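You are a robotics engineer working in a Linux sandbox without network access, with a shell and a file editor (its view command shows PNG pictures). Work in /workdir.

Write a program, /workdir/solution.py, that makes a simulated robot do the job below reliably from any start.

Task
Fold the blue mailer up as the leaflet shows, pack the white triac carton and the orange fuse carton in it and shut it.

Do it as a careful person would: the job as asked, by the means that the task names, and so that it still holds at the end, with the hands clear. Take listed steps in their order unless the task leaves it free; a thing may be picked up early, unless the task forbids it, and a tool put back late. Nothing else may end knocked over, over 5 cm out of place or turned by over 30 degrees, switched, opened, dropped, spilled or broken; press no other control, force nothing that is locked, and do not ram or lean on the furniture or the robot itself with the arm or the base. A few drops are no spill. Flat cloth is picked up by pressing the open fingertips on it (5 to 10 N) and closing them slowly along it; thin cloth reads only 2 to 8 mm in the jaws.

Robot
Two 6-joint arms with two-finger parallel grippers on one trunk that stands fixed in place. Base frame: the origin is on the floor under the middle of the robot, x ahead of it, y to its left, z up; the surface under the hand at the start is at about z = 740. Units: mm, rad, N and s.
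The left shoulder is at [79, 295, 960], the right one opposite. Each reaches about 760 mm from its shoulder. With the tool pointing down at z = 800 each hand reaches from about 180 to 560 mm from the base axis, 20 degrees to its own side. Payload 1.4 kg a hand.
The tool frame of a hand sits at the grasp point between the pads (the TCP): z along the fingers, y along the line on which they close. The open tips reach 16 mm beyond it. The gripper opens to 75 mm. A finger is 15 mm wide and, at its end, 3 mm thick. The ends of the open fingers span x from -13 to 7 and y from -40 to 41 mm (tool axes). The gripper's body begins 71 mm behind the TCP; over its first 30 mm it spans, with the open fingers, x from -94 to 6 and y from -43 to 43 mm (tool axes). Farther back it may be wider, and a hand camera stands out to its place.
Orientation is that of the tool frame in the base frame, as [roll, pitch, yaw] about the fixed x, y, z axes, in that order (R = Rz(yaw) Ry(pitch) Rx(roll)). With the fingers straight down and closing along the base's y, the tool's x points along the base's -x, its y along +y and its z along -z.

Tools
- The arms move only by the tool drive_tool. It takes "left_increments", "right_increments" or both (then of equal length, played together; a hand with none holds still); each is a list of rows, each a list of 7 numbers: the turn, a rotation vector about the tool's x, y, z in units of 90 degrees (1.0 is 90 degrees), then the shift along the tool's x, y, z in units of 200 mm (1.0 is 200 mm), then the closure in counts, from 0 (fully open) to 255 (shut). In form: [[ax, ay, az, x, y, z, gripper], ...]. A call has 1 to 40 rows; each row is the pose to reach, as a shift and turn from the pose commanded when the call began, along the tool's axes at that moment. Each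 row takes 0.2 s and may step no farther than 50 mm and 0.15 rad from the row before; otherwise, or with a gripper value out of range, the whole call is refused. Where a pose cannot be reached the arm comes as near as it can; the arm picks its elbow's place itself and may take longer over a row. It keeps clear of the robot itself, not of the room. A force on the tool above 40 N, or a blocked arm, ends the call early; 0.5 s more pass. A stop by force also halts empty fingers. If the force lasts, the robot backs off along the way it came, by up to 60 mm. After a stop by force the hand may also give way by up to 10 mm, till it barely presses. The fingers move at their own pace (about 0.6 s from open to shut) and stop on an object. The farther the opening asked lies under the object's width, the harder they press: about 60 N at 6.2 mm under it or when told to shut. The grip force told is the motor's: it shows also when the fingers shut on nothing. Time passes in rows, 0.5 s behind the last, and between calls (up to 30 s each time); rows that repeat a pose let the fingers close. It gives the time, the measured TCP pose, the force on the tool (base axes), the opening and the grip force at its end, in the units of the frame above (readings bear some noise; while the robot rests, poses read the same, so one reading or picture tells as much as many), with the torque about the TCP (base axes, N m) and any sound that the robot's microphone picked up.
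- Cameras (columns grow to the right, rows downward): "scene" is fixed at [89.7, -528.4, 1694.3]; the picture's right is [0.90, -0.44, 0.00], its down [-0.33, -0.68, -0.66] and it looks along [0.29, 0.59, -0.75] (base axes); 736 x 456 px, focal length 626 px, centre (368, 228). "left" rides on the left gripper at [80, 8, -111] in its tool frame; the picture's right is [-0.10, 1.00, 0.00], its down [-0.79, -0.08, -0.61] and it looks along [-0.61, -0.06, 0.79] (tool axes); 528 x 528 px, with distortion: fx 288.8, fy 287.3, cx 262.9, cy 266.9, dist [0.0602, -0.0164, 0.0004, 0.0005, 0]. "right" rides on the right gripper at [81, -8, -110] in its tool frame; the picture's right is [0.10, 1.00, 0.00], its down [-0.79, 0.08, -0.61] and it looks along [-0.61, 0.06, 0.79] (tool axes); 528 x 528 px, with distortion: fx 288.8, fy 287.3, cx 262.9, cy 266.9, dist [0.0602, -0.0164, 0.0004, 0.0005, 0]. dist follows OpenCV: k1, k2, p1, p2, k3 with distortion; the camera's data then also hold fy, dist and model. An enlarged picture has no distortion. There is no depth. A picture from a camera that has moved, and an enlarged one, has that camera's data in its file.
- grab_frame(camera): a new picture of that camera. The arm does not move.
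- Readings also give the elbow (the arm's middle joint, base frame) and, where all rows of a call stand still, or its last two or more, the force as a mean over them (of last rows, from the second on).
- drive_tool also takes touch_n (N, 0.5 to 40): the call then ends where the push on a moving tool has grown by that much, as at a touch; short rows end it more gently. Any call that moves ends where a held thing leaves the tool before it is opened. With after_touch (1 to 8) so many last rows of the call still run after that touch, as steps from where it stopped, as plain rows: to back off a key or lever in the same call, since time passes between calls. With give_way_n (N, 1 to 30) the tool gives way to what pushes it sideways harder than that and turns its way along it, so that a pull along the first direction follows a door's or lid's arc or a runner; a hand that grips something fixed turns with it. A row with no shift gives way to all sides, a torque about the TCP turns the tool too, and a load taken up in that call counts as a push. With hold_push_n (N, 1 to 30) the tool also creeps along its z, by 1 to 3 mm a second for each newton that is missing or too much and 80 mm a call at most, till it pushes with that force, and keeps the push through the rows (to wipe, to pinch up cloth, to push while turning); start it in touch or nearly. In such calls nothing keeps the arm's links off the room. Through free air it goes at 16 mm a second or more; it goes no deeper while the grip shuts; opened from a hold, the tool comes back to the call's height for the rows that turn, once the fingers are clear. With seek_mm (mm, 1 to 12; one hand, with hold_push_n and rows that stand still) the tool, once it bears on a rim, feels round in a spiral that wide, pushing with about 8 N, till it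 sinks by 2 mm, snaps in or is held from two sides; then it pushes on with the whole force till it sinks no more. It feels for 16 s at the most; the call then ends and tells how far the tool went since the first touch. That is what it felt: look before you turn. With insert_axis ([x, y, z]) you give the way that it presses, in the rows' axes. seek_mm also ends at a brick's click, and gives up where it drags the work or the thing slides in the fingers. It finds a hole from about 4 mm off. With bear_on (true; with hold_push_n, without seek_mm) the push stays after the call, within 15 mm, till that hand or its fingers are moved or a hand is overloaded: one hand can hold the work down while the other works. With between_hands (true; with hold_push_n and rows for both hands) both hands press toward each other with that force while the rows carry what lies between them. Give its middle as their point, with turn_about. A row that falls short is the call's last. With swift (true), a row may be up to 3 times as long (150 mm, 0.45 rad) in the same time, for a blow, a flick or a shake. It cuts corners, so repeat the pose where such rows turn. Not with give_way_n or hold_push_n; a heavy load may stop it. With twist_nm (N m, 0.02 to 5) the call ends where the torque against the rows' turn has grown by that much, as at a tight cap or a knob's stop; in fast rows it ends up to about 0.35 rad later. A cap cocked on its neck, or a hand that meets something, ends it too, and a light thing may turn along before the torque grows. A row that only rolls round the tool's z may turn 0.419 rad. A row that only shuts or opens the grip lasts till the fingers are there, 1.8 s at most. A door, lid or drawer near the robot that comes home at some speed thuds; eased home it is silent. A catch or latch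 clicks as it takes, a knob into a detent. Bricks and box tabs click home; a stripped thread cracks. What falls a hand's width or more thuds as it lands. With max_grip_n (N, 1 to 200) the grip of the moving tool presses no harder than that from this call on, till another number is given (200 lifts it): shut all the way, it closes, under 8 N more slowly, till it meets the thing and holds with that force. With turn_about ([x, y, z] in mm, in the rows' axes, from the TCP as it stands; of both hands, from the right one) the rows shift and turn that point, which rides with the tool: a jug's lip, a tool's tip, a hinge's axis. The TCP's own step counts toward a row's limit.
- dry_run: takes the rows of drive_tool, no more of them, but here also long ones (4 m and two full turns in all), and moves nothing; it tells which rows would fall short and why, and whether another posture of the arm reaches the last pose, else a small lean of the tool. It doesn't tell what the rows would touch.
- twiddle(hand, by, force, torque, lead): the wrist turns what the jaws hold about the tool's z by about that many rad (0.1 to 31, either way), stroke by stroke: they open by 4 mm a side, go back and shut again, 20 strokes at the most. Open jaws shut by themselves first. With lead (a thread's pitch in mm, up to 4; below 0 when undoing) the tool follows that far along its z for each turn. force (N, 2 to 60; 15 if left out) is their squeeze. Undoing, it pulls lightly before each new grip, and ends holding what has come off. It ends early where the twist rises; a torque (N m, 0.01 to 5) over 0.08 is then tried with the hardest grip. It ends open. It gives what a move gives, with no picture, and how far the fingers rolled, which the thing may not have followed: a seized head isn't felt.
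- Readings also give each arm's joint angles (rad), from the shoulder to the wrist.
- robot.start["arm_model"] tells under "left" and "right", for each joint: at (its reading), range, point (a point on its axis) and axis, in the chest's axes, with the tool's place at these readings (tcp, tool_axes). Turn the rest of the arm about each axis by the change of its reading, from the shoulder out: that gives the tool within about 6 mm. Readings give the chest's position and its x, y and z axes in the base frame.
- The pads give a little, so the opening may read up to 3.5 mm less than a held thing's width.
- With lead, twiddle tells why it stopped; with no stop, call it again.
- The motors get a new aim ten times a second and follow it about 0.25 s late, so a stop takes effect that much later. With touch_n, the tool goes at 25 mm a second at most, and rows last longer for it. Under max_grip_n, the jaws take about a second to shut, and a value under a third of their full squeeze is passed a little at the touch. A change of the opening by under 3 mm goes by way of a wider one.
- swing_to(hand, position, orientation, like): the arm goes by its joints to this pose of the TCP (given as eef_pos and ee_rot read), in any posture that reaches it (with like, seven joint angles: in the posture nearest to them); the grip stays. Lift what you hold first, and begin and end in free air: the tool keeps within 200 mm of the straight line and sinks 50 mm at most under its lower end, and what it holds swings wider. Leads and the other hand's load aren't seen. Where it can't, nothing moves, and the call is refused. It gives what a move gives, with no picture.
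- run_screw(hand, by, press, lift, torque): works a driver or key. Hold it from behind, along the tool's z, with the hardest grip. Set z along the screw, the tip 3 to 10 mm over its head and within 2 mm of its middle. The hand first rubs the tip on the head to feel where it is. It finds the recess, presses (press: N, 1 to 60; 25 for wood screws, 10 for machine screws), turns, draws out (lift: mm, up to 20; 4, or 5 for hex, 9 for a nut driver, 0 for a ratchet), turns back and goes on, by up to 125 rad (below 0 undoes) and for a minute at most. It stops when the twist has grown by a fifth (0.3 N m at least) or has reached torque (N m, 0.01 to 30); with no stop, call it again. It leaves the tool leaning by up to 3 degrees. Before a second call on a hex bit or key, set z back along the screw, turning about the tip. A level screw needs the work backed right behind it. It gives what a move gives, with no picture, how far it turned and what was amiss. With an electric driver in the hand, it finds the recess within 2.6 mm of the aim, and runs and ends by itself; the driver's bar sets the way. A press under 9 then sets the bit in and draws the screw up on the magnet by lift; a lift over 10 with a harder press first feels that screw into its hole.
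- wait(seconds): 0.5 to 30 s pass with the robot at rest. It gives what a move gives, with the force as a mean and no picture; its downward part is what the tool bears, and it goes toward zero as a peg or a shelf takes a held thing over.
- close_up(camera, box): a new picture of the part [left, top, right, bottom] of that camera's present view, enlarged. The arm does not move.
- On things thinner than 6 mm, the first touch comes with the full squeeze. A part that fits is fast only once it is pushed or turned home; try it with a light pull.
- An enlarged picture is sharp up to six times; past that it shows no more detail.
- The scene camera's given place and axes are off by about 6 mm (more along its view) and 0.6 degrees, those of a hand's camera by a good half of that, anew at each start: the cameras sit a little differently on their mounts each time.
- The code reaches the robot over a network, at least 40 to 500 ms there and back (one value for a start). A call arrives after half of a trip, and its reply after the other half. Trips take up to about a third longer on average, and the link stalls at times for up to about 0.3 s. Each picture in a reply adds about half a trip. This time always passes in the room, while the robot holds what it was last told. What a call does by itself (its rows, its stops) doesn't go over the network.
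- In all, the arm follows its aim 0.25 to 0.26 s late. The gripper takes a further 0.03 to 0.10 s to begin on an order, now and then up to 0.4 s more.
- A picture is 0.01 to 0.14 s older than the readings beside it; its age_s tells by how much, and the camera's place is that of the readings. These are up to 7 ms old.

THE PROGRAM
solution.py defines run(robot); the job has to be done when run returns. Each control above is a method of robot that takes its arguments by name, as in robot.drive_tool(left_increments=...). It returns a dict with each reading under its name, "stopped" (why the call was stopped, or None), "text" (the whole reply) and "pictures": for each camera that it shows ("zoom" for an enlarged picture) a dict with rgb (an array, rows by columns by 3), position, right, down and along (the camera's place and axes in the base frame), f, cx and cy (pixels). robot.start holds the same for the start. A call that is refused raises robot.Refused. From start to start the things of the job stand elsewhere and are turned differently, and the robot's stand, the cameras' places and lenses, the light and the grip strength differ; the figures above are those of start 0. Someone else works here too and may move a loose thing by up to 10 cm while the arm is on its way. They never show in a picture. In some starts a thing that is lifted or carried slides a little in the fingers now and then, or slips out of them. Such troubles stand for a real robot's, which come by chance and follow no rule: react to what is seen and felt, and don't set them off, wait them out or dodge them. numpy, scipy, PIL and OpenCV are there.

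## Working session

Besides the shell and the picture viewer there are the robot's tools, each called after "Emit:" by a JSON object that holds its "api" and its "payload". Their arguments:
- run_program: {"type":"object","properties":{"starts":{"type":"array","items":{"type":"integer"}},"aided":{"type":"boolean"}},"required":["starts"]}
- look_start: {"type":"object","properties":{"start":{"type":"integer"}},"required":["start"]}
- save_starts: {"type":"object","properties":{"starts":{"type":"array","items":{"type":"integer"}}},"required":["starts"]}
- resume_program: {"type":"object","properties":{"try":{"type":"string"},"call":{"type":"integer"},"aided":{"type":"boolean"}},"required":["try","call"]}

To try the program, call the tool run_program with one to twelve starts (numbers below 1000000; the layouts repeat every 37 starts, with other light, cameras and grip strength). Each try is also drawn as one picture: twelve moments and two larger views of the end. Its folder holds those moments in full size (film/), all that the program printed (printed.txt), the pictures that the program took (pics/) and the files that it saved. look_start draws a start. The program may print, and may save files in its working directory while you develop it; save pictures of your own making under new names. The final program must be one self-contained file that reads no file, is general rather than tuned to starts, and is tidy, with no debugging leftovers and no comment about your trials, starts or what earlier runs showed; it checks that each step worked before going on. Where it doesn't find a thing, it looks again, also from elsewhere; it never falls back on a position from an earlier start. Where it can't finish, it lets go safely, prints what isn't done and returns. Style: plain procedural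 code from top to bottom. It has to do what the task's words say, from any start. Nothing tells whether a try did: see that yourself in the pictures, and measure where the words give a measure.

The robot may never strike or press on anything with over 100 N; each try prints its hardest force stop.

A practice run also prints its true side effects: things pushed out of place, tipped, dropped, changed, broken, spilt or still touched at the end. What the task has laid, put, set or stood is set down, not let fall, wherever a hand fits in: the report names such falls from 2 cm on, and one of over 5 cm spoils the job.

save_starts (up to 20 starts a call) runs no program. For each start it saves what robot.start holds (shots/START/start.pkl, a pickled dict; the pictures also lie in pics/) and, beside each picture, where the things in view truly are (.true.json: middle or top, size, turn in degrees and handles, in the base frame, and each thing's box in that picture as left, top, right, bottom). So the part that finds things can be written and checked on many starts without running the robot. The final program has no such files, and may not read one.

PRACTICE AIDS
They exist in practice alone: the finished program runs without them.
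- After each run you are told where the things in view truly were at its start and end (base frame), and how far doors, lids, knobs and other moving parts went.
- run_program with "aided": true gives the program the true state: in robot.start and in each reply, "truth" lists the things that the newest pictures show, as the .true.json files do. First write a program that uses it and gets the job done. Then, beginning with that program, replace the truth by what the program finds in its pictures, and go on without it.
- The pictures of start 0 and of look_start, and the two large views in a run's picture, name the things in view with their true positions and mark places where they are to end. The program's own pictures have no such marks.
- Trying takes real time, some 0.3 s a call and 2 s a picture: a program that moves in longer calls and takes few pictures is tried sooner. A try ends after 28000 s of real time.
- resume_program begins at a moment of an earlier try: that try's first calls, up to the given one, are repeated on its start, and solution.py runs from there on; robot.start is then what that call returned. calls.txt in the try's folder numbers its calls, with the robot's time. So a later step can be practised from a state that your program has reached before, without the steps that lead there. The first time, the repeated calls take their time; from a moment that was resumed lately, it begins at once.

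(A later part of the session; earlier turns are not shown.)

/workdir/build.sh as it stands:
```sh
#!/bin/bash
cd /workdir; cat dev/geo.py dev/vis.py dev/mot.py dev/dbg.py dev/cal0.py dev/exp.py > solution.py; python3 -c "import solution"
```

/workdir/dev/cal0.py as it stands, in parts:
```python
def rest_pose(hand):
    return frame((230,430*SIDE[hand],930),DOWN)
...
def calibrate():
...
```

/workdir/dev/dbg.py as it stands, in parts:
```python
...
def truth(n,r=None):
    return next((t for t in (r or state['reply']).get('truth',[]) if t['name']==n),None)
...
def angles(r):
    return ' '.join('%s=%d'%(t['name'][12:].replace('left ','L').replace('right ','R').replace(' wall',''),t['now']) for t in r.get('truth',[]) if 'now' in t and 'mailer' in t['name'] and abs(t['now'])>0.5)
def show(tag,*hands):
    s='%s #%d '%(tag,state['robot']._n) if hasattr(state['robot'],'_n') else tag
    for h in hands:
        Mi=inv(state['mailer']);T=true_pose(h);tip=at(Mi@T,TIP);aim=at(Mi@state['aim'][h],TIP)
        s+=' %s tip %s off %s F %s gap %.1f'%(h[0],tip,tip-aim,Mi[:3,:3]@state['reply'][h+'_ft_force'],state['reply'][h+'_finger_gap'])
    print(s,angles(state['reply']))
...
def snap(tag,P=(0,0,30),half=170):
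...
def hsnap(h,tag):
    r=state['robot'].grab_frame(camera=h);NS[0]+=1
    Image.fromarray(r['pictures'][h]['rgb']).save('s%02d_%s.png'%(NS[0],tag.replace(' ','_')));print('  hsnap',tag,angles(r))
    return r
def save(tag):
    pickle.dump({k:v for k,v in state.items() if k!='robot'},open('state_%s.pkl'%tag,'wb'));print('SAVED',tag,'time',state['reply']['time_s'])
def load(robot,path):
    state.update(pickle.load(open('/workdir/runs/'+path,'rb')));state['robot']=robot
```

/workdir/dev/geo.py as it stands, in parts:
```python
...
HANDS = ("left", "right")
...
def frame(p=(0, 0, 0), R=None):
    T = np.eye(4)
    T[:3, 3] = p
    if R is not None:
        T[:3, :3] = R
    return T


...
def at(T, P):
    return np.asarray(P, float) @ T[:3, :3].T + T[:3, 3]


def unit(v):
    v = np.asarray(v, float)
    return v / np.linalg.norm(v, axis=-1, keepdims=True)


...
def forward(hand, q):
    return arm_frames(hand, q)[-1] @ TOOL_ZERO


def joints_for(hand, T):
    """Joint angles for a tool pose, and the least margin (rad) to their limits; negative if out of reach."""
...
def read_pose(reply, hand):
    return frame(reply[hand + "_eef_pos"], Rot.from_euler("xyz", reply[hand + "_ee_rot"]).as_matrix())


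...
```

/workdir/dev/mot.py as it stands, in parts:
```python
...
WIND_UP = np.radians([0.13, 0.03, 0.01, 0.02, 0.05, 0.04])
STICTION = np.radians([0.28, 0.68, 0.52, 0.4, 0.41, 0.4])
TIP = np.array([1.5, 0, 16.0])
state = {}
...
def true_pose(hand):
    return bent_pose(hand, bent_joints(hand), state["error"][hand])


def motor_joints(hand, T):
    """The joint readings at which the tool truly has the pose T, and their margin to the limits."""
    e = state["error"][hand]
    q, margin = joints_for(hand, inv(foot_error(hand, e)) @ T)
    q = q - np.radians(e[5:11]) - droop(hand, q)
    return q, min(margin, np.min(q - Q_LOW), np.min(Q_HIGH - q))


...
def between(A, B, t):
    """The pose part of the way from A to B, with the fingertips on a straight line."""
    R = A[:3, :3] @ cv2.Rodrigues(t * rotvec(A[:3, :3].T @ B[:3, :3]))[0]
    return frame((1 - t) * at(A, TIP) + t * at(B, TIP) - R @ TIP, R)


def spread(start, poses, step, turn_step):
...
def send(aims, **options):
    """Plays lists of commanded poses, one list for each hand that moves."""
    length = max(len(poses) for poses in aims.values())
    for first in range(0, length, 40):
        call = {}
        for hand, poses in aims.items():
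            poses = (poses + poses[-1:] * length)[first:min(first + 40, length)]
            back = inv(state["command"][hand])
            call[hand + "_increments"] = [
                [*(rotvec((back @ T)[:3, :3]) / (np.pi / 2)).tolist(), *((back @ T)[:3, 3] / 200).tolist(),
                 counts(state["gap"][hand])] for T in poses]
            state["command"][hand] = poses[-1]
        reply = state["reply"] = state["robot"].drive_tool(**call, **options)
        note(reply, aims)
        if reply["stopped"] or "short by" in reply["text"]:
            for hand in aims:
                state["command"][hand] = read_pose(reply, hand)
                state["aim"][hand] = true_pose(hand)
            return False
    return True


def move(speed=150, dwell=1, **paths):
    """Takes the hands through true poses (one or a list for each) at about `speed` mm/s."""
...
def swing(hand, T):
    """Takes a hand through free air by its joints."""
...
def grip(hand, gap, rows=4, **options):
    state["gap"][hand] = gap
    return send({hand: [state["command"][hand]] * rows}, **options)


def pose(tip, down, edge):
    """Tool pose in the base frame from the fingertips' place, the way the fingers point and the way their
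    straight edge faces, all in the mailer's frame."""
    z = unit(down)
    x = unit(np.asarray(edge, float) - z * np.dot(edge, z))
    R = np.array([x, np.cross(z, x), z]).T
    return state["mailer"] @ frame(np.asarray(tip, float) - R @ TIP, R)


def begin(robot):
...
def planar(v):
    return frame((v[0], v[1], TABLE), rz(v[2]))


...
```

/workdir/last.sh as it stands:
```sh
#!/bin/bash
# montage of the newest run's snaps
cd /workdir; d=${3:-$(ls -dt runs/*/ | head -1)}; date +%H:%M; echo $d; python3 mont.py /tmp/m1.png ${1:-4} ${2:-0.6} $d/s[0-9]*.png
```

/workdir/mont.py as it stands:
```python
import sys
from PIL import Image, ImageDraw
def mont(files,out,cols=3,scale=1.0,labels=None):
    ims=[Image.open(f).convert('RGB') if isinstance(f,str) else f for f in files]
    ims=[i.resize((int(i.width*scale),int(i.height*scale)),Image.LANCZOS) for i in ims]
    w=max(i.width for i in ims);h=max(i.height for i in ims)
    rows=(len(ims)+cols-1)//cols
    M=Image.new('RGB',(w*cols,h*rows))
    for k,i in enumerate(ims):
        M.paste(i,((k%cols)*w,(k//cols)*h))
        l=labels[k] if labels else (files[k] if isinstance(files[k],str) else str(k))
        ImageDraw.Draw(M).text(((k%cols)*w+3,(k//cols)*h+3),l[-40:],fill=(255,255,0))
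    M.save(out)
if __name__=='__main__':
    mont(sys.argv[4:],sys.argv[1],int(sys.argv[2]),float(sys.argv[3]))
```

View /tmp/m1.png

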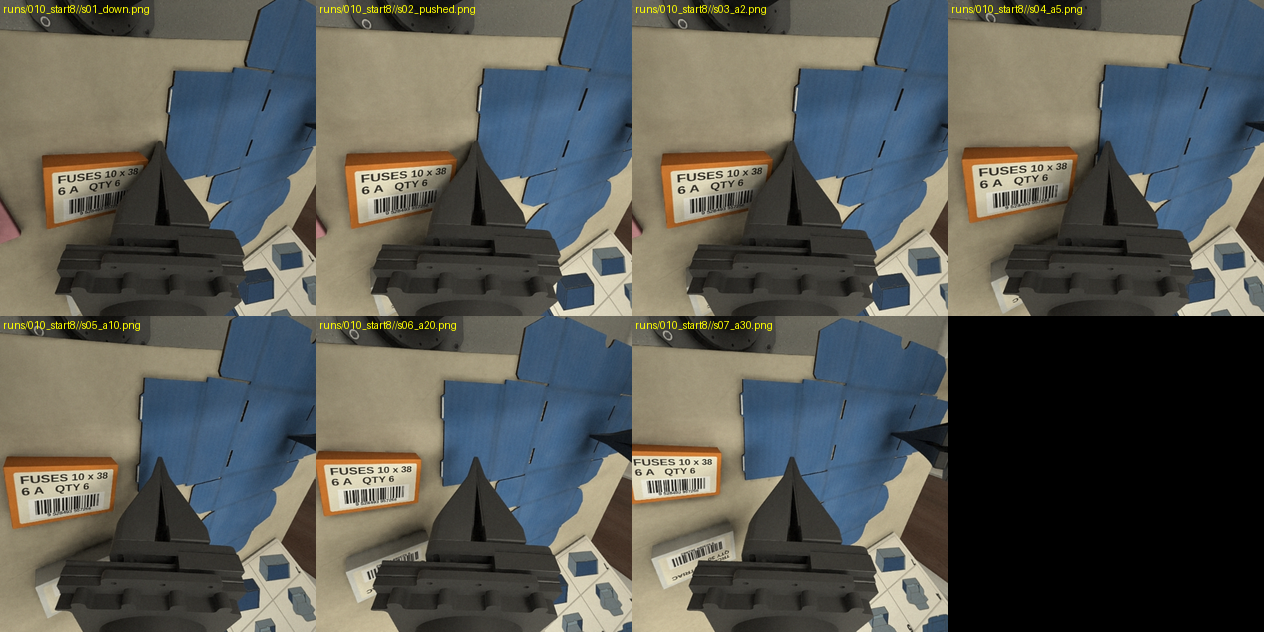

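```bash
cd /workdir; cat runs/006_start8/calls.txt | tail -25; cat runs/006_start8/solution.py | tail -30; cat runs/006_start8/printed.txt | tail -20
```

```text
32 61.7 s grab_frame
33 66.0 s drive_tool
34 66.6 s grab_frame
35 69.5 s drive_tool
36 69.9 s grab_frame
37 74.4 s drive_tool
38 74.7 s grab_frame
39 77.0 s drive_tool
40 77.4 s grab_frame
41 80.1 s drive_tool
42 81.8 s swing_to
43 83.8 s drive_tool
44 88.5 s drive_tool
45 90.0 s drive_tool
46 91.3 s drive_tool
47 92.6 s drive_tool
48 93.9 s drive_tool
49 95.2 s drive_tool
50 96.4 s drive_tool
51 97.7 s drive_tool
52 99.0 s drive_tool
53 100.3 s drive_tool
54 101.6 s drive_tool
55 102.9 s drive_tool
56 103.2 s close_up
            if np.hypot(*tilt)>50: continue
            C=T@state['mount'][h]
            look=at(C,unit([0,-.35,1]))-C[:3,3]
            if look[2]>-0.4: continue
            hit=at(inv(M),C[:3,3]+look*(740-C[2,3])/look[2])
            if abs(hit[0])>130 or abs(hit[1]-30)>110 or p[0]<230 or at(T,(-44,0,-166))[0]<260: continue
            if path_margin(h,state['aim'][h],T)<0.08: continue
            move(**{h:T}); show('cal',h); pics.append(view_blank(h)); n+=1
            if n in (1,3): solve_errors()
        sh,q=fit_mount(pics[0],state['mount'][h],np.percentile([p['rgb'].max(-1) for p in pics],80,axis=0))
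        state['finger fit'][h]=sh
        print(h,sh,q,solve_errors())
        move(**{h:frame((0,0,60))@state['aim'][h]})
        swing(h,rest_pose(h))
    print(state['error'],planar_values(state['mailer']))
def run(robot):
    begin(robot); state['scene0']=robot.start['pictures']['scene']
    t=truth('blue mailer'); state['mailer']=planar([*t['centre'][:2],t['yaw']])
    for h in HANDS: swing(h,rest_pose(h))
    calibrate()
    save('cal')
    print(os.listdir('/workdir')[:5],os.getcwd())
    # left hand presses on the floor
    d=(0.35,0.1,-1)
    grip('left',0)
    move(left=[pose((-40,10,100),d,(-1,0,0)),pose((-40,10,25),d,(-1,0,0))]);show('above','left')
    for z in [15,10,7,5,3,1,-1,-3,-6,-9,-12]:
        move(speed=30,left=pose((-40,10,z),d,(-1,0,0)));show('z%d'%z,'left')
    snap('hold')
    save('hold')
cal #38  r tip [-16.1  84.3  66.3] off [ 0.7 -1.1 -0.1] F [-2.2  1.5  0.5] gap 74.9 
cal #40  r tip [127.2  93.9  76.2] off [-0.1 -1.2 -0.2] F [-5.   6.1 -1.9] gap 74.9 
right [ 1.6 -2.4  0.2] 0.954954954954955 [2.  2.2 3.1 2.4 0.8 6.  2.1 1.7 1.2 1.3 1.7 1.  1.6 1.3 2.4 1.3 2.2 1.4]
{'left': array([-0.7,  1. , -0.7,  0.1, -1.5,  0.4,  0.7,  0.1,  0.5, -0.9,  0.8,  1.1,  1.5, -2.8, -0.3,  0.2, -0.3]), 'right': array([ 0.7, -1. , -0.9, -0.4, -1.1, -0.5,  0.3,  0.2,  0.1,  2.6,  3.5,  1.7, -2.4,  0.3, -0.1,  0.1,  0.2])} [293.8  40.4 -96.9]
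SAVED cal time 81.8
['shots', 'solution.py', 'dev', 'mont.py', 'build.sh'] /workdir/runs/006_start8
above #45  l tip [-41.4   6.6  22.1] off [-1.4 -3.4 -2.9] F [0.  0.5 2.7] gap 0.0 
z15 #46  l tip [-41.1   6.5  12.9] off [-1.1 -3.5 -2.1] F [-0.6  1.4  3.4] gap 0.0 
z10 #47  l tip [-41.7   5.9   8.1] off [-1.7 -4.1 -1.9] F [-0.3 -0.1  2.1] gap 0.0 
z7 #48  l tip [-41.9   6.1   5.6] off [-1.9 -3.9 -1.4] F [-0.8  0.6  2.6] gap 0.0 
z5 #49  l tip [-41.8   6.1   5.4] off [-1.8 -3.9  0.4] F [-1.6  0.2  3.5] gap 0.0 
z3 #50  l tip [-42.    6.1   5.1] off [-2.  -3.9  2.1] F [-0.9 -1.1  8. ] gap 0.0 
z1 #51  l tip [-41.7   6.2   5. ] off [-1.7 -3.8  4. ] F [-1.9 -0.7  8.8] gap 0.0 
z-1 #52  l tip [-41.6   6.1   4.8] off [-1.6 -3.9  5.8] F [-2.  -2.2 10.5] gap 0.0 
z-3 #53  l tip [-41.8   6.2   4.6] off [-1.8 -3.8  7.6] F [-2.5 -4.  12.2] gap 0.0 
z-6 #54  l tip [-41.6   6.1   4.3] off [-1.6 -3.9 10.3] F [-4.  -3.7 15.7] gap 0.0 
z-9 #55  l tip [-41.4   5.9   4.1] off [-1.4 -4.1 13.1] F [-4.1 -4.5 18.8] gap 0.0 
z-12 #56  l tip [-41.8   6.2   3.8] off [-1.8 -3.8 15.8] F [-4.3 -6.  22.6] gap 0.0 
  snap hold  ([296.0, 40.0, 741.0], -97.0, 0)
SAVED hold time 102.9
```

```bash
cd /workdir; python3 - <<'E'
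import re
s=open('dev/mot.py').read()
s=s.replace('''def pose(tip, down, edge):
    """Tool pose in the base frame from the fingertips' place, the way the fingers point and the way their
    straight edge faces, all in the mailer's frame."""
    z = unit(down)
    x = unit(np.asarray(edge, float) - z * np.dot(edge, z))
    R = np.array([x, np.cross(z, x), z]).T
    return state["mailer"] @ frame(np.asarray(tip, float) - R @ TIP, R)
''','''def pose(tip, down, edge, point=TIP):
    """Tool pose in the base frame from the place of a point of the tool, the way the fingers point and the way
    their straight edge faces, all in the mailer's frame."""
    z = unit(down)
    x = unit(np.asarray(edge, float) - z * np.dot(edge, z))
    R = np.array([x, np.cross(z, x), z]).T
    return state["mailer"] @ frame(np.asarray(tip, float) - R @ point, R)


def settle(hand, within=0.7, tries=3):
    """Works off what the joints' friction has left between a hand in free air and its aim."""
    goal = motor_joints(hand, state["aim"][hand])[0]
    for _ in range(tries):
        if np.linalg.norm(at(true_pose(hand), TIP) - at(state["aim"][hand], TIP)) < within:
            break
        way = state["way"][hand]
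        now = joints_for(hand, read_pose(state["reply"], hand))[0]
        told = joints_for(hand, state["command"][hand])[0]
        miss = goal + way * WIND_UP - now
        off = np.abs(miss) > np.radians([0.05, 0.05, 0.05, 0.1, 0.1, 0.3])
        back = off & (np.sign(miss) != np.sign(told - now))
        told = np.where(back, now + miss + np.sign(miss) * np.minimum(STICTION, np.abs(told - now)), told + miss * off)
        state["way"][hand] = np.where(back, 0, way)
        send({hand: [forward(hand, told)]})
''')
open('dev/mot.py','w').write(s)
s=open('dev/dbg.py').read()
s=s.replace("def show(tag,*hands):","def show(tag,*hands,pt=TIP):").replace("tip=at(Mi@T,TIP);aim=at(Mi@state['aim'][h],TIP)","tip=at(Mi@T,pt);aim=at(Mi@state['aim'][h],pt)")
s=s.replace("'%s=%d'%","'%s=%.1f'%").replace("abs(t['now'])>0.5","abs(t['now'])>0.15")
open('dev/dbg.py','w').write(s)
s=open('dev/cal0.py').read()
s=s.replace("show('cal',h); ","")
open('dev/cal0.py','w').write(s)
E
cat > dev/exp.py <<'E'
def run(robot):
    begin(robot); state['scene0']=robot.start['pictures']['scene']
    t=truth('blue mailer'); state['mailer']=planar([*t['centre'][:2],t['yaw']])
    for h in HANDS: swing(h,rest_pose(h))
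    calibrate()
    save('cal')
    d=(0.35,0.1,-1)
    grip('left',0)
    move(left=[pose((-40,10,100),d,(-1,0,0)),pose((-40,10,15),d,(-1,0,0))]);show('above','left')
    for k in range(3):
        settle('left',tries=1,within=0.3);show('settle','left')
    move(speed=30,left=pose((-40,10,-10),d,(-1,0,0)));show('hold','left')
    snap('hold')
    save('hold')
    P=np.array([1.5,-37.5,16]);e=(0,-1,0);y=0
    for al in (10,25,45):
        d=(-np.sin(np.radians(al)),0,-np.cos(np.radians(al)))
        move(right=[pose((228,y,60),d,e,P),pose((228,y,10),d,e,P)]);show('above','right',pt=P)
        for k in range(2):
            settle('right',tries=1,within=0.3);show('settle','right',pt=P)
        move(speed=30,right=pose((228,y,-3),d,e,P));show('down','right',pt=P)
        for x in (222,217,212):
            move(speed=20,right=pose((x,y,-3),d,e,P));show('x%d'%x,'right',pt=P)
        hsnap('right','pushed')
        for z in (2,6,12):
            move(speed=30,right=pose((211,y,z),d,e,P));show('z%d'%z,'right',pt=P)
            hsnap('right','z%d'%z)
        move(speed=30,right=pose((230,y,15),d,e,P));hsnap('right','off')
E
./build.sh
```

```text
(no output)
```

Emit:
{"api": "run_program", "payload": {"starts": [0], "aided": true}}

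```text
start 0: the program crashed; ended at 24 s after 17 calls; force stops 0; side effects: none; picture: runs/011_start0/film.png
truly, at the start (base frame, mm): blue mailer middle [379.0, 131.0, 741.0], turned -107.0 degrees; blue mailer inside top [383.0, 130.0, 743.0], turned -107.0 degrees; orange fuse carton middle [470.0, -114.0, 749.0], turned -42.0 degrees; blue mailer left front ear middle [331.0, 266.0, 741.0], turned to -0.0 degrees (shut 90.0, open 0.0); cartridge fuse middle [369.0, -580.0, 751.0], turned -90.0 degrees; blue mailer front wall middle [296.0, 157.0, 741.0], turned to 0.0 degrees (shut 90.0, open 0.0); cartridge fuse middle [413.0, -580.0, 751.0], turned -90.0 degrees; fuse rest middle [390.0, -580.0, 745.0], turned -90.0 degrees; scrap tray middle [335.0, -405.0, 751.0], turned -90.0 degrees; blue mailer left outer wall middle [415.0, 250.0, 741.0], turned to -0.0 degrees (shut 90.0, open 0.0); blue mailer left wall top middle [425.0, 282.0, 741.0], turned to 0.0 degrees (shut 90.0, open 0.0); ring choke middle [365.0, -650.0, 746.0], turned -90.0 degrees; blue mailer left inner wall middle [435.0, 314.0, 741.0], turned to 0.0 degrees (shut 90.0, open 0.0); blue mailer left back ear middle [495.0, 216.0, 741.0], turned to 0.0 degrees (shut 90.0, open 0.0); ring choke middle [425.0, -650.0, 746.0], turned -90.0 degrees; blue mailer back wall middle [462.0, 106.0, 741.0], turned to -0.0 degrees (shut 90.0, open 0.0)
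truly, at the end (base frame, mm): blue mailer middle [379.0, 131.0, 741.0], turned -107.0 degrees; white triac carton middle [344.0, -134.0, 749.0], turned 2.0 degrees; blue mailer inside top [383.0, 130.0, 743.0], turned -107.0 degrees; orange fuse carton middle [470.0, -114.0, 749.0], turned -42.0 degrees; blue mailer left front ear middle [331.0, 266.0, 741.0], turned to -0.0 degrees (shut 90.0, open 0.0); blue mailer left wall top middle [425.0, 282.0, 741.0], turned to 0.0 degrees (shut 90.0, open 0.0); blue mailer left outer wall middle [415.0, 250.0, 741.0], turned to -0.0 degrees (shut 90.0, open 0.0); blue mailer left inner wall middle [435.0, 314.0, 741.0], turned to 0.0 degrees (shut 90.0, open 0.0); blue mailer front wall middle [296.0, 157.0, 741.0], turned to 0.0 degrees (shut 90.0, open 0.0); blue mailer left back ear middle [495.0, 216.0, 741.0], turned to 0.0 degrees (shut 90.0, open 0.0); scrap tray middle [335.0, -405.0, 751.0], turned -90.0 degrees; blue mailer back wall middle [462.0, 106.0, 741.0], turned to -0.0 degrees (shut 90.0, open 0.0); blue mailer left lid wing middle [575.0, 180.0, 741.0], turned to 0.0 degrees (shut 90.0, open 0.0); cartridge fuse middle [369.0, -580.0, 751.0], turned -90.0 degrees; blue mailer right front ear middle [263.0, 47.0, 741.0], turned to -0.0 degrees (shut 90.0, open 0.0); fuse rest middle [390.0, -580.0, 745.0], turned -90.0 degrees
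truly, parts that move: blue mailer left front ear turns from 90 (shut) to 0 (open) degrees: -0 at the start, -0 to -0 on the way, -0 at the end; blue mailer front wall turns from 90 (shut) to 0 (open) degrees: 0 at the start, 0 to 0 on the way, 0 at the end; blue mailer left outer wall turns from 90 (shut) to 0 (open) degrees: -0 at the start, -0 to -0 on the way, -0 at the end; blue mailer left wall top turns from 90 (shut) to 0 (open) degrees: 0 at the start, 0 to 0 on the way, 0 at the end; blue mailer left inner wall turns from 90 (shut) to 0 (open) degrees: 0 at the start, 0 to 0 on the way, 0 at the end; blue mailer left back ear turns from 90 (shut) to 0 (open) degrees: 0 at the start, 0 to 0 on the way, 0 at the end; blue mailer back wall turns from 90 (shut) to 0 (open) degrees: -0 at the start, -0 to -0 on the way, -0 at the end; blue mailer right outer wall turns from 90 (shut) to 0 (open) degrees: -0 at the start, -0 to -0 on the way, -0 at the end
Traceback (most recent call last):
  File "solution.py", line 581, in run
    calibrate()
    ~~~~~~~~~^^
  File "solution.py", line 569, in calibrate
    move(**{h:T}); pics.append(view_blank(h)); n+=1
    ~~~~^^^^^^^^^
  File "solution.py", line 408, in move
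    return send(aims)
  File "solution.py", line 385, in send
    reply = state["reply"] = state["robot"].drive_tool(**call, **options)
                             ~~~~~~~~~~~~~~~~~~~~~~~~~^^^^^^^^^^^^^^^^^^^
Refused: row 1 steps farther than a row can; nothing moved
```

```bash
cd /workdir; python3 - <<'E'
s=open('dev/mot.py').read()
s=s.replace('''    length = max(len(poses) for poses in aims.values())
    for first in range(0, length, 40):
        call = {}
        for hand, poses in aims.items():
            poses = (poses + poses[-1:] * length)[first:min(first + 40, length)]
''','''    rows = {hand: [state["command"][hand]] for hand in aims}
    for k in range(max(len(poses) for poses in aims.values())):
        steps = {hand: (rows[hand][-1], poses[min(k, len(poses) - 1)]) for hand, poses in aims.items()}
        n = max(len(spread(A, [B], 42, 0.14)) for A, B in steps.values())
        for hand, (A, B) in steps.items():
            rows[hand] += [between(A, B, (i + 1) / n) for i in range(n)]
    for first in range(1, len(rows[hand]), 40):
        call = {}
        for hand in aims:
            poses = rows[hand][first:first + 40]
''')
open('dev/mot.py','w').write(s)
E
./build.sh; sed -n '/^def send/,/^def move/p' dev/mot.py
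```

```text
def send(aims, **options):
    """Plays lists of commanded poses, one list for each hand that moves."""
    rows = {hand: [state["command"][hand]] for hand in aims}
    for k in range(max(len(poses) for poses in aims.values())):
        steps = {hand: (rows[hand][-1], poses[min(k, len(poses) - 1)]) for hand, poses in aims.items()}
        n = max(len(spread(A, [B], 42, 0.14)) for A, B in steps.values())
        for hand, (A, B) in steps.items():
            rows[hand] += [between(A, B, (i + 1) / n) for i in range(n)]
    for first in range(1, len(rows[hand]), 40):
        call = {}
        for hand in aims:
            poses = rows[hand][first:first + 40]
            back = inv(state["command"][hand])
            call[hand + "_increments"] = [
                [*(rotvec((back @ T)[:3, :3]) / (np.pi / 2)).tolist(), *((back @ T)[:3, 3] / 200).tolist(),
                 counts(state["gap"][hand])] for T in poses]
            state["command"][hand] = poses[-1]
        reply = state["reply"] = state["robot"].drive_tool(**call, **options)
        note(reply, aims)
        if reply["stopped"] or "short by" in reply["text"]:
            for hand in aims:
                state["command"][hand] = read_pose(reply, hand)
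                state["aim"][hand] = true_pose(hand)
            return False
    return True


def move(speed=150, dwell=1, **paths):
```

Emit:
{"api": "run_program", "payload": {"starts": [0], "aided": true}}

```text
start 0: the program ran to its end; ended at 126 s after 97 calls; force stops 0; side effects: order box is still touched; order triacs is still touched; picture: runs/012_start0/film.png
truly, at the start (base frame, mm): blue mailer middle [379.0, 131.0, 741.0], turned -107.0 degrees; blue mailer inside top [383.0, 130.0, 743.0], turned -107.0 degrees; orange fuse carton middle [470.0, -114.0, 749.0], turned -42.0 degrees; blue mailer left front ear middle [331.0, 266.0, 741.0], turned to -0.0 degrees (shut 90.0, open 0.0); cartridge fuse middle [369.0, -580.0, 751.0], turned -90.0 degrees; blue mailer front wall middle [296.0, 157.0, 741.0], turned to 0.0 degrees (shut 90.0, open 0.0); cartridge fuse middle [413.0, -580.0, 751.0], turned -90.0 degrees; fuse rest middle [390.0, -580.0, 745.0], turned -90.0 degrees; scrap tray middle [335.0, -405.0, 751.0], turned -90.0 degrees; blue mailer left outer wall middle [415.0, 250.0, 741.0], turned to -0.0 degrees (shut 90.0, open 0.0); blue mailer left wall top middle [425.0, 282.0, 741.0], turned to 0.0 degrees (shut 90.0, open 0.0); ring choke middle [365.0, -650.0, 746.0], turned -90.0 degrees; blue mailer left inner wall middle [435.0, 314.0, 741.0], turned to 0.0 degrees (shut 90.0, open 0.0); blue mailer left back ear middle [495.0, 216.0, 741.0], turned to 0.0 degrees (shut 90.0, open 0.0); ring choke middle [425.0, -650.0, 746.0], turned -90.0 degrees; blue mailer back wall middle [462.0, 106.0, 741.0], turned to -0.0 degrees (shut 90.0, open 0.0)
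truly, at the end (base frame, mm): blue mailer middle [379.0, 131.0, 741.0], turned -107.0 degrees; white triac carton middle [354.0, -123.0, 749.0], turned 3.0 degrees; blue mailer inside top [383.0, 130.0, 743.0], turned -107.0 degrees; orange fuse carton middle [470.0, -114.0, 749.0], turned -42.0 degrees; blue mailer right inner wall middle [323.0, -51.0, 742.0], turned to 0.0 degrees (shut 90.0, open 0.0); blue mailer right wall top middle [333.0, -20.0, 742.0], turned to 0.0 degrees (shut 90.0, open 0.0); blue mailer left outer wall middle [416.0, 250.0, 741.0], turned to 0.0 degrees (shut 90.0, open 0.0); blue mailer back wall middle [463.0, 105.0, 742.0], turned to 0.0 degrees (shut 90.0, open 0.0); blue mailer right outer wall middle [343.0, 13.0, 742.0], turned to 0.0 degrees (shut 90.0, open 0.0); blue mailer front wall middle [297.0, 157.0, 741.0], turned to 0.0 degrees (shut 90.0, open 0.0); blue mailer left back ear middle [495.0, 216.0, 742.0], turned to 0.0 degrees (shut 90.0, open 0.0); blue mailer left wall top middle [426.0, 282.0, 742.0], turned to -0.0 degrees (shut 90.0, open 0.0); blue mailer left front ear middle [332.0, 266.0, 742.0], turned to 0.0 degrees (shut 90.0, open 0.0); blue mailer right back ear middle [427.0, -4.0, 742.0], turned to 0.0 degrees (shut 90.0, open 0.0); blue mailer right front ear middle [264.0, 47.0, 742.0], turned to -0.0 degrees (shut 90.0, open 0.0); blue mailer left inner wall middle [436.0, 314.0, 742.0], turned to -0.0 degrees (shut 90.0, open 0.0)
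truly, parts that move: blue mailer left front ear turns from 90 (shut) to 0 (open) degrees: -0 at the start, -0 to -0 on the way, 0 at the end; blue mailer front wall turns from 90 (shut) to 0 (open) degrees: 0 at the start, 0 to 0 on the way, 0 at the end; blue mailer left outer wall turns from 90 (shut) to 0 (open) degrees: -0 at the start, -0 to -0 on the way, 0 at the end; blue mailer left wall top turns from 90 (shut) to 0 (open) degrees: 0 at the start, 0 to 0 on the way, -0 at the end; blue mailer left inner wall turns from 90 (shut) to 0 (open) degrees: 0 at the start, 0 to 0 on the way, -0 at the end; blue mailer left back ear turns from 90 (shut) to 0 (open) degrees: 0 at the start, 0 to 0 on the way, 0 at the end; blue mailer back wall turns from 90 (shut) to 0 (open) degrees: -0 at the start, -0 to -0 on the way, 0 at the end; blue mailer right outer wall turns from 90 (shut) to 0 (open) degrees: -0 at the start, -0 to 0.3 on the way, 0 at the end
 -0.9  3.8] F [ 5.9 -2.5  4.8] gap 75.1 
  hsnap pushed 
z2 #59  r tip [219.1  -0.4   2.4] off [ 8.1 -0.4  0.4] F [ 3.4 -0.8 -1. ] gap 75.1 Router=0.2
  hsnap z2 Router=0.2
z6 #61  r tip [219.4  -0.6   3.1] off [ 8.4 -0.6 -2.9] F [ 0.7  0.5 -2.4] gap 75.1 Router=0.2
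  hsnap z6 Router=0.2
z12 #63  r tip [214.1   0.7  10.6] off [ 3.1  0.7 -1.4] F [ 0.   0.5 -1.5] gap 75.1 Router=0.2
  hsnap z12 Router=0.2
  hsnap off Router=0.2
above #67  r tip [230.1   0.2   8.3] off [ 2.1  0.2 -1.7] F [-0.6  0.6  2.9] gap 75.1 Router=0.2
settle #68  r tip [229.4  -0.5   8.9] off [ 1.4 -0.5 -1.1] F [-0.1  1.6 -1.8] gap 75.1 Router=0.2
settle #69  r tip [228.4   1.    9.8] off [ 0.4  1.  -0.2] F [ 1.4 -1.8 -3.3] gap 75.1 Router=0.2
down #70  r tip [229.2   0.    1.1] off [1.2 0.  4.1] F [2.4 0.4 6.8] gap 74.9 Router=0.2
x222 #71  r tip [228.8  -0.1   1.3] off [ 6.8 -0.1  4.3] F [ 6.2 -0.2  8.2] gap 75.1 Router=0.2
x217 #72  r tip [228.2  -0.1   1.2] off [11.2 -0.1  4.2] F [ 8.4 -1.8  8.2] gap 75.1 Router=0.2
x212 #73  r tip [228.1  -0.    1.4] off [16.1 -0.   4.4] F [ 8.9 -0.4 10.7] gap 75.1 Router=0.2
  hsnap pushed Router=0.2
z2 #75  r tip [218.9  -2.    3.4] off [ 7.9 -2.   1.4] F [1.8 0.5 0.2] gap 75.1 Router=0.3
  hsnap z2 Router=0.3
z6 #77  r tip [218.9  -2.    3.6] off [ 7.9 -2.  -2.4] F [ 0.4  1.4 -2. ] gap 75.1 Router=0.3
  hsnap z6 Router=0.3
z12 #79  r tip [215.1   0.7  10.9] off [ 4.1  0.7 -1.1] F [ 1.1  1.1 -2. ] gap 75.1 Router=0.3
  hsnap z12 Router=0.3
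  hsnap off Router=0.3
above #83  r tip [228.3  -2.7   9.5] off [ 0.3 -2.7 -0.5] F [-0.2  0.4  3.2] gap 75.1 Router=0.3
settle #84  r tip [228.7  -2.5   9.3] off [ 0.7 -2.5 -0.7] F [0.4 1.  0.6] gap 75.1 Router=0.3
settle #85  r tip [229.4  -1.7   9.4] off [ 1.4 -1.7 -0.6] F [ 0.8 -1.6  4.2] gap 75.1 Router=0.3
down #86  r tip [220.3  -1.    8.4] off [-7.7 -1.  11.4] F [ 0.7 -0.4  8.4] gap 74.7 Router=0.3
x222 #87  r tip [213.6   1.9   8.3] off [-8.4  1.9 11.3] F [ 4.  -3.   6.6] gap 74.7 Router=0.3
x217 #88  r tip [209.4   3.2   7.4] off [-7.6  3.2 10.4] F [ 3.4 -2.4  8.1] gap 74.7 Router=0.3
x212 #89  r tip [204.7   3.1   5.5] off [-7.3  3.1  8.5] F [ 3.7 -2.4  7.3] gap 74.9 Router=0.3
  hsnap pushed Router=0.3
z2 #91  r tip [206.    1.8   5.5] off [-5.   1.8  3.5] F [-1.2  2.8 -4.3] gap 75.1 
  hsnap z2 
z6 #93  r tip [206.8  -0.2   6.9] off [-4.2 -0.2  0.9] F [ 1.1  0.2 -2.8] gap 75.1 
  hsnap z6 
z12 #95  r tip [207.4  -0.   13.4] off [-3.6 -0.   1.4] F [-0.1  0.3 -2.5] gap 75.1 
  hsnap z12 
  hsnap off
```

```bash
cd /workdir; head -32 runs/012_start0/printed.txt | cut -c1-170; grep -n "" runs/012_start0/calls.txt | sed -n 40,54p; ./last.sh 5 0.45
```

```text
left [-5.1  3.5  5.7] 0.954954954954955 [1.6 2.8 1.8 0.9 1.6 1.5 1.7 2.9 3.5]
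right [-1.2  0.4 -5.2] 0.9464285714285714 [1.6 2.8 1.8 0.9 1.6 1.5 1.7 2.9 3.5 2.1 0.9 2.7 1.9 1.6 2.5 5.5 1.7 2. ]
{'left': array([ 2.9, -0.3, -1.1, -0.2, -0.6,  0.2, -0. ,  0.1,  1.6,  0.4,  1.2, -5.6,  3.5,  5.7,  0.2,  0.2, -0.1]), 'right': array([-2.9,  0.3, -0.8, -0.2, -0.8,  0.4
SAVED cal time 69.4
above #45  l tip [-39.4   6.2  13.4] off [ 0.6 -3.8 -1.6] F [-0.2 -0.6  2.2] gap 0.0 
settle #46  l tip [-39.8   4.8  10.8] off [ 0.2 -5.2 -4.2] F [-0.2 -3.5  0.3] gap 0.0 
settle #47  l tip [-39.7   9.4  13.8] off [ 0.3 -0.6 -1.2] F [ 1.  -2.  -2.7] gap 0.0 
settle #48  l tip [-39.3   7.2  14.6] off [ 0.7 -2.8 -0.4] F [ 0.6  5.7 -3.1] gap 0.0 
hold #49  l tip [-39.2   7.6   3.7] off [ 0.8 -2.4 13.7] F [ 0.2 -3.8 14. ] gap 0.0 
  snap hold  ([379.0, 131.0, 741.0], -107.0, 0)
SAVED hold time 80.0
above #51  r tip [223.4  -4.4   8.1] off [-4.6 -4.4 -1.9] F [0.6 0.7 1.7] gap 75.1 
settle #52  r tip [230.   -2.5   6.6] off [ 2.  -2.5 -3.4] F [-5.2  1.9 -1.4] gap 75.1 
settle #53  r tip [229.4   0.3   8. ] off [ 1.4  0.3 -2. ] F [ 3.9 -1.6 -0.9] gap 75.1 
down #54  r tip [226.2  -0.6   0.7] off [-1.8 -0.6  3.7] F [0.7 0.5 5.9] gap 75.1 
x222 #55  r tip [225.8  -0.8   0.7] off [ 3.8 -0.8  3.7] F [ 4.7 -1.8  5.1] gap 75.1 
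x217 #56  r tip [225.5  -1.    0.9] off [ 8.5 -1.   3.9] F [ 6.  -2.4  4.6] gap 75.1 
x212 #57  r tip [224.3  -0.9   0.8] off [12.3 -0.9  3.8] F [ 5.9 -2.5  4.8] gap 75.1 
  hsnap pushed 
z2 #59  r tip [219.1  -0.4   2.4] off [ 8.1 -0.4  0.4] F [ 3.4 -0.8 -1. ] gap 75.1 Router=0.2
  hsnap z2 Router=0.2
z6 #61  r tip [219.4  -0.6   3.1] off [ 8.4 -0.6 -2.9] F [ 0.7  0.5 -2.4] gap 75.1 Router=0.2
  hsnap z6 Router=0.2
z12 #63  r tip [214.1   0.7  10.6] off [ 3.1  0.7 -1.4] F [ 0.   0.5 -1.5] gap 75.1 Router=0.2
  hsnap z12 Router=0.2
  hsnap off Router=0.2
above #67  r tip [230.1   0.2   8.3] off [ 2.1  0.2 -1.7] F [-0.6  0.6  2.9] gap 75.1 Router=0.2
settle #68  r tip [229.4  -0.5   8.9] off [ 1.4 -0.5 -1.1] F [-0.1  1.6 -1.8] gap 75.1 Router=0.2
settle #69  r tip [228.4   1.    9.8] off [ 0.4  1.  -0.2] F [ 1.4 -1.8 -3.3] gap 75.1 Router=0.2
down #70  r tip [229.2   0.    1.1] off [1.2 0.  4.1] F [2.4 0.4 6.8] gap 74.9 Router=0.2
x222 #71  r tip [228.8  -0.1   1.3] off [ 6.8 -0.1  4.3] F [ 6.2 -0.2  8.2] gap 75.1 Router=0.2
x217 #72  r tip [228.2  -0.1   1.2] off [11.2 -0.1  4.2] F [ 8.4 -1.8  8.2] gap 75.1 Router=0.2
40:40 65.6 s grab_frame
41:41 67.9 s drive_tool
42:42 69.4 s swing_to
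43:43 71.2 s drive_tool
44:44 75.8 s drive_tool
45:45 76.7 s drive_tool
46:46 77.5 s drive_tool
47:47 78.3 s drive_tool
48:48 80.0 s drive_tool
49:49 80.1 s close_up
50:50 84.4 s drive_tool
51:51 85.2 s drive_tool
52:52 86.0 s drive_tool
53:53 87.4 s drive_tool
54:54 88.6 s drive_tool
17:09
runs/012_start0/
```

View /tmp/m1.png

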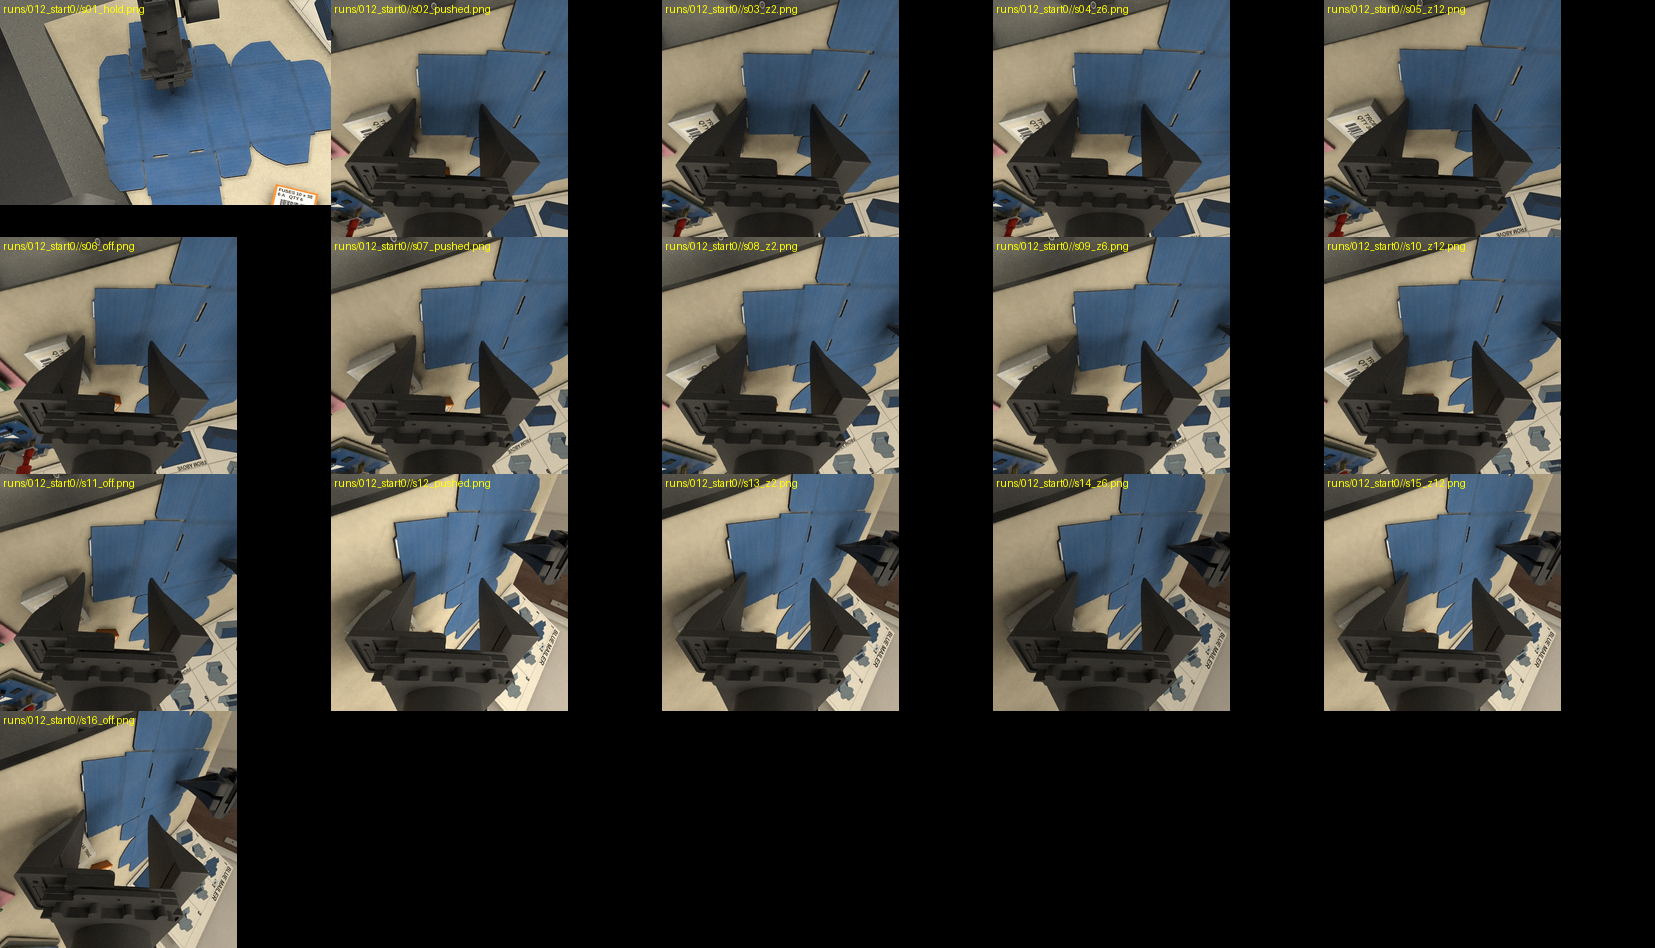

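```bash
cd /workdir; cat > dev/exp.py <<'E'
def run(robot):
    load(robot,'012_start0/state_hold.pkl')
    P=np.array([1.5,-37.5,16]);e=(0,-1,0);y=-5
    for al in (3,20):
        d=(-np.sin(np.radians(al)),0,-np.cos(np.radians(al)))
        move(right=[pose((232,y,50),d,e,P),pose((232,y,10),d,e,P)])
        move(speed=20,right=[pose((230,y,0),d,e,P),pose((215,y,-1),d,e,P)]);show('down','right',pt=P)
        for x in (208,202):
            move(speed=20,right=pose((x,y,-1),d,e,P));show('x%d'%x,'right',pt=P)
        for z in (1,3,5,7,10,14,20):
            move(speed=30,right=pose((202,y,z),d,e,P));show('z%d'%z,'right',pt=P)
        hsnap('right','z%d'%z)
        move(speed=30,right=pose((232,y,20),d,e,P));hsnap('right','off')
E
./build.sh
```

```text
(no output)
```

Emit:
{"api": "resume_program", "payload": {"try": "012_start0", "call": 49, "aided": true}}

```text
start 0: the program ran to its end; ended at 114 s after 28 calls; force stops 0; side effects: order box is still touched; picture: runs/013_start0/film.png
truly, at the start (base frame, mm): blue mailer middle [379.0, 131.0, 741.0], turned -107.0 degrees; blue mailer inside top [383.0, 130.0, 743.0], turned -107.0 degrees; orange fuse carton middle [470.0, -114.0, 749.0], turned -42.0 degrees; blue mailer left front ear middle [331.0, 266.0, 741.0], turned to -0.0 degrees (shut 90.0, open 0.0); cartridge fuse middle [369.0, -580.0, 751.0], turned -90.0 degrees; blue mailer front wall middle [296.0, 157.0, 741.0], turned to 0.0 degrees (shut 90.0, open 0.0); cartridge fuse middle [413.0, -580.0, 751.0], turned -90.0 degrees; fuse rest middle [390.0, -580.0, 745.0], turned -90.0 degrees; scrap tray middle [335.0, -405.0, 751.0], turned -90.0 degrees; blue mailer left outer wall middle [415.0, 250.0, 741.0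], turned to -0.0 degrees (shut 90.0, open 0.0); blue mailer left wall top middle [425.0, 282.0, 741.0], turned to 0.0 degrees (shut 90.0, open 0.0); ring choke middle [365.0, -650.0, 746.0], turned -90.0 degrees; blue mailer left inner wall middle [435.0, 314.0, 741.0], turned to 0.0 degrees (shut 90.0, open 0.0); blue mailer left back ear middle [495.0, 216.0, 741.0], turned to 0.0 degrees (shut 90.0, open 0.0); ring choke middle [425.0, -650.0, 746.0], turned -90.0 degrees; blue mailer back wall middle [462.0, 106.0, 741.0], turned to -0.0 degrees (shut 90.0, open 0.0)
truly, at the end (base frame, mm): blue mailer middle [379.0, 132.0, 741.0], turned -107.0 degrees; white triac carton middle [344.0, -134.0, 749.0], turned 2.0 degrees; blue mailer inside top [383.0, 130.0, 743.0], turned -107.0 degrees; orange fuse carton middle [470.0, -114.0, 749.0], turned -42.0 degrees; blue mailer right inner wall middle [323.0, -51.0, 743.0], turned to 1.0 degrees (shut 90.0, open 0.0); blue mailer right wall top middle [333.0, -19.0, 742.0], turned to 0.9 degrees (shut 90.0, open 0.0); blue mailer left outer wall middle [416.0, 250.0, 741.0], turned to 0.0 degrees (shut 90.0, open 0.0); blue mailer right outer wall middle [343.0, 13.0, 741.0], turned to -0.0 degrees (shut 90.0, open 0.0); blue mailer back wall middle [463.0, 106.0, 741.0], turned to 0.0 degrees (shut 90.0, open 0.0); blue mailer front wall middle [297.0, 157.0, 742.0], turned to 0.0 degrees (shut 90.0, open 0.0); blue mailer left back ear middle [495.0, 216.0, 742.0], turned to 0.0 degrees (shut 90.0, open 0.0); blue mailer left wall top middle [426.0, 282.0, 742.0], turned to -0.0 degrees (shut 90.0, open 0.0); blue mailer left front ear middle [332.0, 267.0, 742.0], turned to 0.0 degrees (shut 90.0, open 0.0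); blue mailer right front ear middle [264.0, 47.0, 742.0], turned to -0.0 degrees (shut 90.0, open 0.0); blue mailer right back ear middle [427.0, -4.0, 742.0], turned to 0.0 degrees (shut 90.0, open 0.0); blue mailer left inner wall middle [436.0, 314.0, 742.0], turned to -0.0 degrees (shut 90.0, open 0.0)
truly, parts that move: blue mailer left front ear turns from 90 (shut) to 0 (open) degrees: -0 at the start, -0 to -0 on the way, 0 at the end; blue mailer front wall turns from 90 (shut) to 0 (open) degrees: 0 at the start, 0 to 0 on the way, 0 at the end; blue mailer left outer wall turns from 90 (shut) to 0 (open) degrees: -0 at the start, -0 to -0 on the way, 0 at the end; blue mailer left wall top turns from 90 (shut) to 0 (open) degrees: 0 at the start, 0 to 0 on the way, -0 at the end; blue mailer left inner wall turns from 90 (shut) to 0 (open) degrees: 0 at the start, 0 to 0 on the way, -0 at the end; blue mailer left back ear turns from 90 (shut) to 0 (open) degrees: 0 at the start, 0 to 0 on the way, 0 at the end; blue mailer back wall turns from 90 (shut) to 0 (open) degrees: -0 at the start, -0 to -0 on the way, 0 at the end; blue mailer right outer wall turns from 90 (shut) to 0 (open) degrees: -0 at the start, -0 to 5.2 on the way, -0 at the end
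down #3  r tip [218.9  -7.4   0.7] off [ 3.9 -2.4  1.7] F [ 5.8 -1.7  2.5] gap 75.1 
x208 #4  r tip [218.4  -7.2   2.1] off [10.4 -2.2  3.1] F [ 7.5 -0.9  2.8] gap 75.1 Rinner=0.5 Rwall top=0.8
x202 #5  r tip [218.   -7.2   3.7] off [16.  -2.2  4.7] F [ 8.8 -0.6  4.4] gap 75.1 Rinner=1.2 Rwall top=1.5
z1 #6  r tip [217.8  -7.1   4.2] off [15.8 -2.1  3.2] F [4.2 0.6 0.5] gap 75.1 Rinner=1.3 Rwall top=1.6
z3 #7  r tip [217.7  -7.1   4.3] off [15.7 -2.1  1.3] F [ 3.6  0.3 -1.6] gap 75.1 Rinner=1.4 Rwall top=1.7
z5 #8  r tip [217.7  -7.1   4.6] off [15.7 -2.1 -0.4] F [ 1.8  2.1 -2.3] gap 75.1 Rinner=1.4 Rwall top=1.7
z7 #9  r tip [217.7  -7.1   5.4] off [15.7 -2.1 -1.6] F [ 2.8  0.5 -1.9] gap 75.1 Rinner=1.4 Rwall top=1.7 Router=0.5
z10 #10  r tip [217.7  -7.3   7.8] off [15.7 -2.3 -2.2] F [ 3.  -0.3 -2.8] gap 75.1 Rinner=1.4 Rwall top=1.7 Router=1.6
z14 #11  r tip [217.5  -7.5  11.3] off [15.5 -2.5 -2.7] F [ 3.7  0.6 -2.7] gap 75.1 Rinner=1.4 Rwall top=1.7 Router=3.0
z20 #12  r tip [216.7  -7.2  18.5] off [14.7 -2.2 -1.5] F [ 3.1 -0.3 -2.4] gap 75.1 Rinner=2.5 Rwall top=2.9 Router=5.2
  hsnap z20 Rinner=2.5 Rwall top=2.9 Router=5.2
  hsnap off Rinner=1.0 Rwall top=0.8
down #17  r tip [231.7  -7.9   1.2] off [16.7 -2.9  2.2] F [ 8.1 -0.8  6.9] gap 75.1 Rinner=1.0 Rwall top=0.8
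x208 #18  r tip [231.3  -8.2   1.1] off [23.3 -3.2  2.1] F [ 8.6 -1.1  7.7] gap 75.1 Rinner=1.0 Rwall top=0.8
x202 #19  r tip [230.8  -8.2   0.9] off [28.8 -3.2  1.9] F [ 9.3 -1.1  8.9] gap 75.1 Rinner=1.0 Rwall top=0.8
z1 #20  r tip [218.3  -7.1   1.9] off [16.3 -2.1  0.9] F [ 2.2  1.2 -0.6] gap 75.1 Rinner=0.8 Rwall top=0.7
z3 #21  r tip [218.3  -7.    1.9] off [16.3 -2.  -1.1] F [ 3.1  1.7 -0.1] gap 75.1 Rinner=0.8 Rwall top=0.7
z5 #22  r tip [218.1  -7.1   2. ] off [16.1 -2.1 -3. ] F [ 3.5  0.  -0.8] gap 75.1 Rinner=0.8 Rwall top=0.7
z7 #23  r tip [218.1  -7.1   2.1] off [16.1 -2.1 -4.9] F [ 3.4  1.8 -2. ] gap 75.1 Rinner=0.8 Rwall top=0.7
z10 #24  r tip [218.2  -7.    3.7] off [16.2 -2.  -6.3] F [ 3.   0.3 -2. ] gap 75.1 Rinner=0.8 Rwall top=0.7 Router=0.8
z14 #25  r tip [218.2  -7.2   8. ] off [16.2 -2.2 -6. ] F [ 2.7 -0.5 -2.8] gap 75.1 Rinner=0.8 Rwall top=0.9 Router=2.5
z20 #26  r tip [217.8  -7.1  14.1] off [15.8 -2.1 -5.9] F [ 2.9 -0.3 -2.7] gap 75.1 Rinner=1.8 Rwall top=2.1 Router=4.2
  hsnap z20 Rinner=1.8 Rwall top=2.1 Router=4.2
  hsnap off Rinner=1.0 Rwall top=0.9
```

```bash
cd /workdir; cat > dev/exp.py <<'E'
def arc(c,r,a,y): return (c+r*np.cos(np.radians(a)),y,1.45+r*np.sin(np.radians(a)))
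def run(robot):
    load(robot,'012_start0/state_hold.pkl')
    P=np.array([1.5,-37.5,16]);e=(0,-1,0);y=-2
    def D(al): return (-np.sin(np.radians(al)),0,-np.cos(np.radians(al)))
    d=D(5)
    move(right=[pose((230,y,50),d,e,P),pose((230,y,10),d,e,P)])
    move(speed=20,right=[pose((228,y,0),d,e,P),pose((210,y,-1),d,e,P)]);show('down','right',pt=P)
    for a in (5,10,15,20,25):
        move(speed=30,right=pose(arc(93.3,115,a,y),d,e,P));show('a%d'%a,'right',pt=P)
    snap('a25',(100,0,30),110)
    move(speed=30,right=pose(arc(93.3,137,25,y),d,e,P));show('off','right',pt=P)
    for k in range(3):
        state['reply']=robot.wait(seconds=3);hsnap('right','off')
    d=D(15)
    move(speed=60,right=[pose((232,y,30),d,e,P),pose((228,y,3),d,e,P),pose((205,y,3),d,e,P)]);show('under','right',pt=P)
    snap('under',(100,0,30),110)
    save('under')
E
./build.sh
```

```text
(no output)
```

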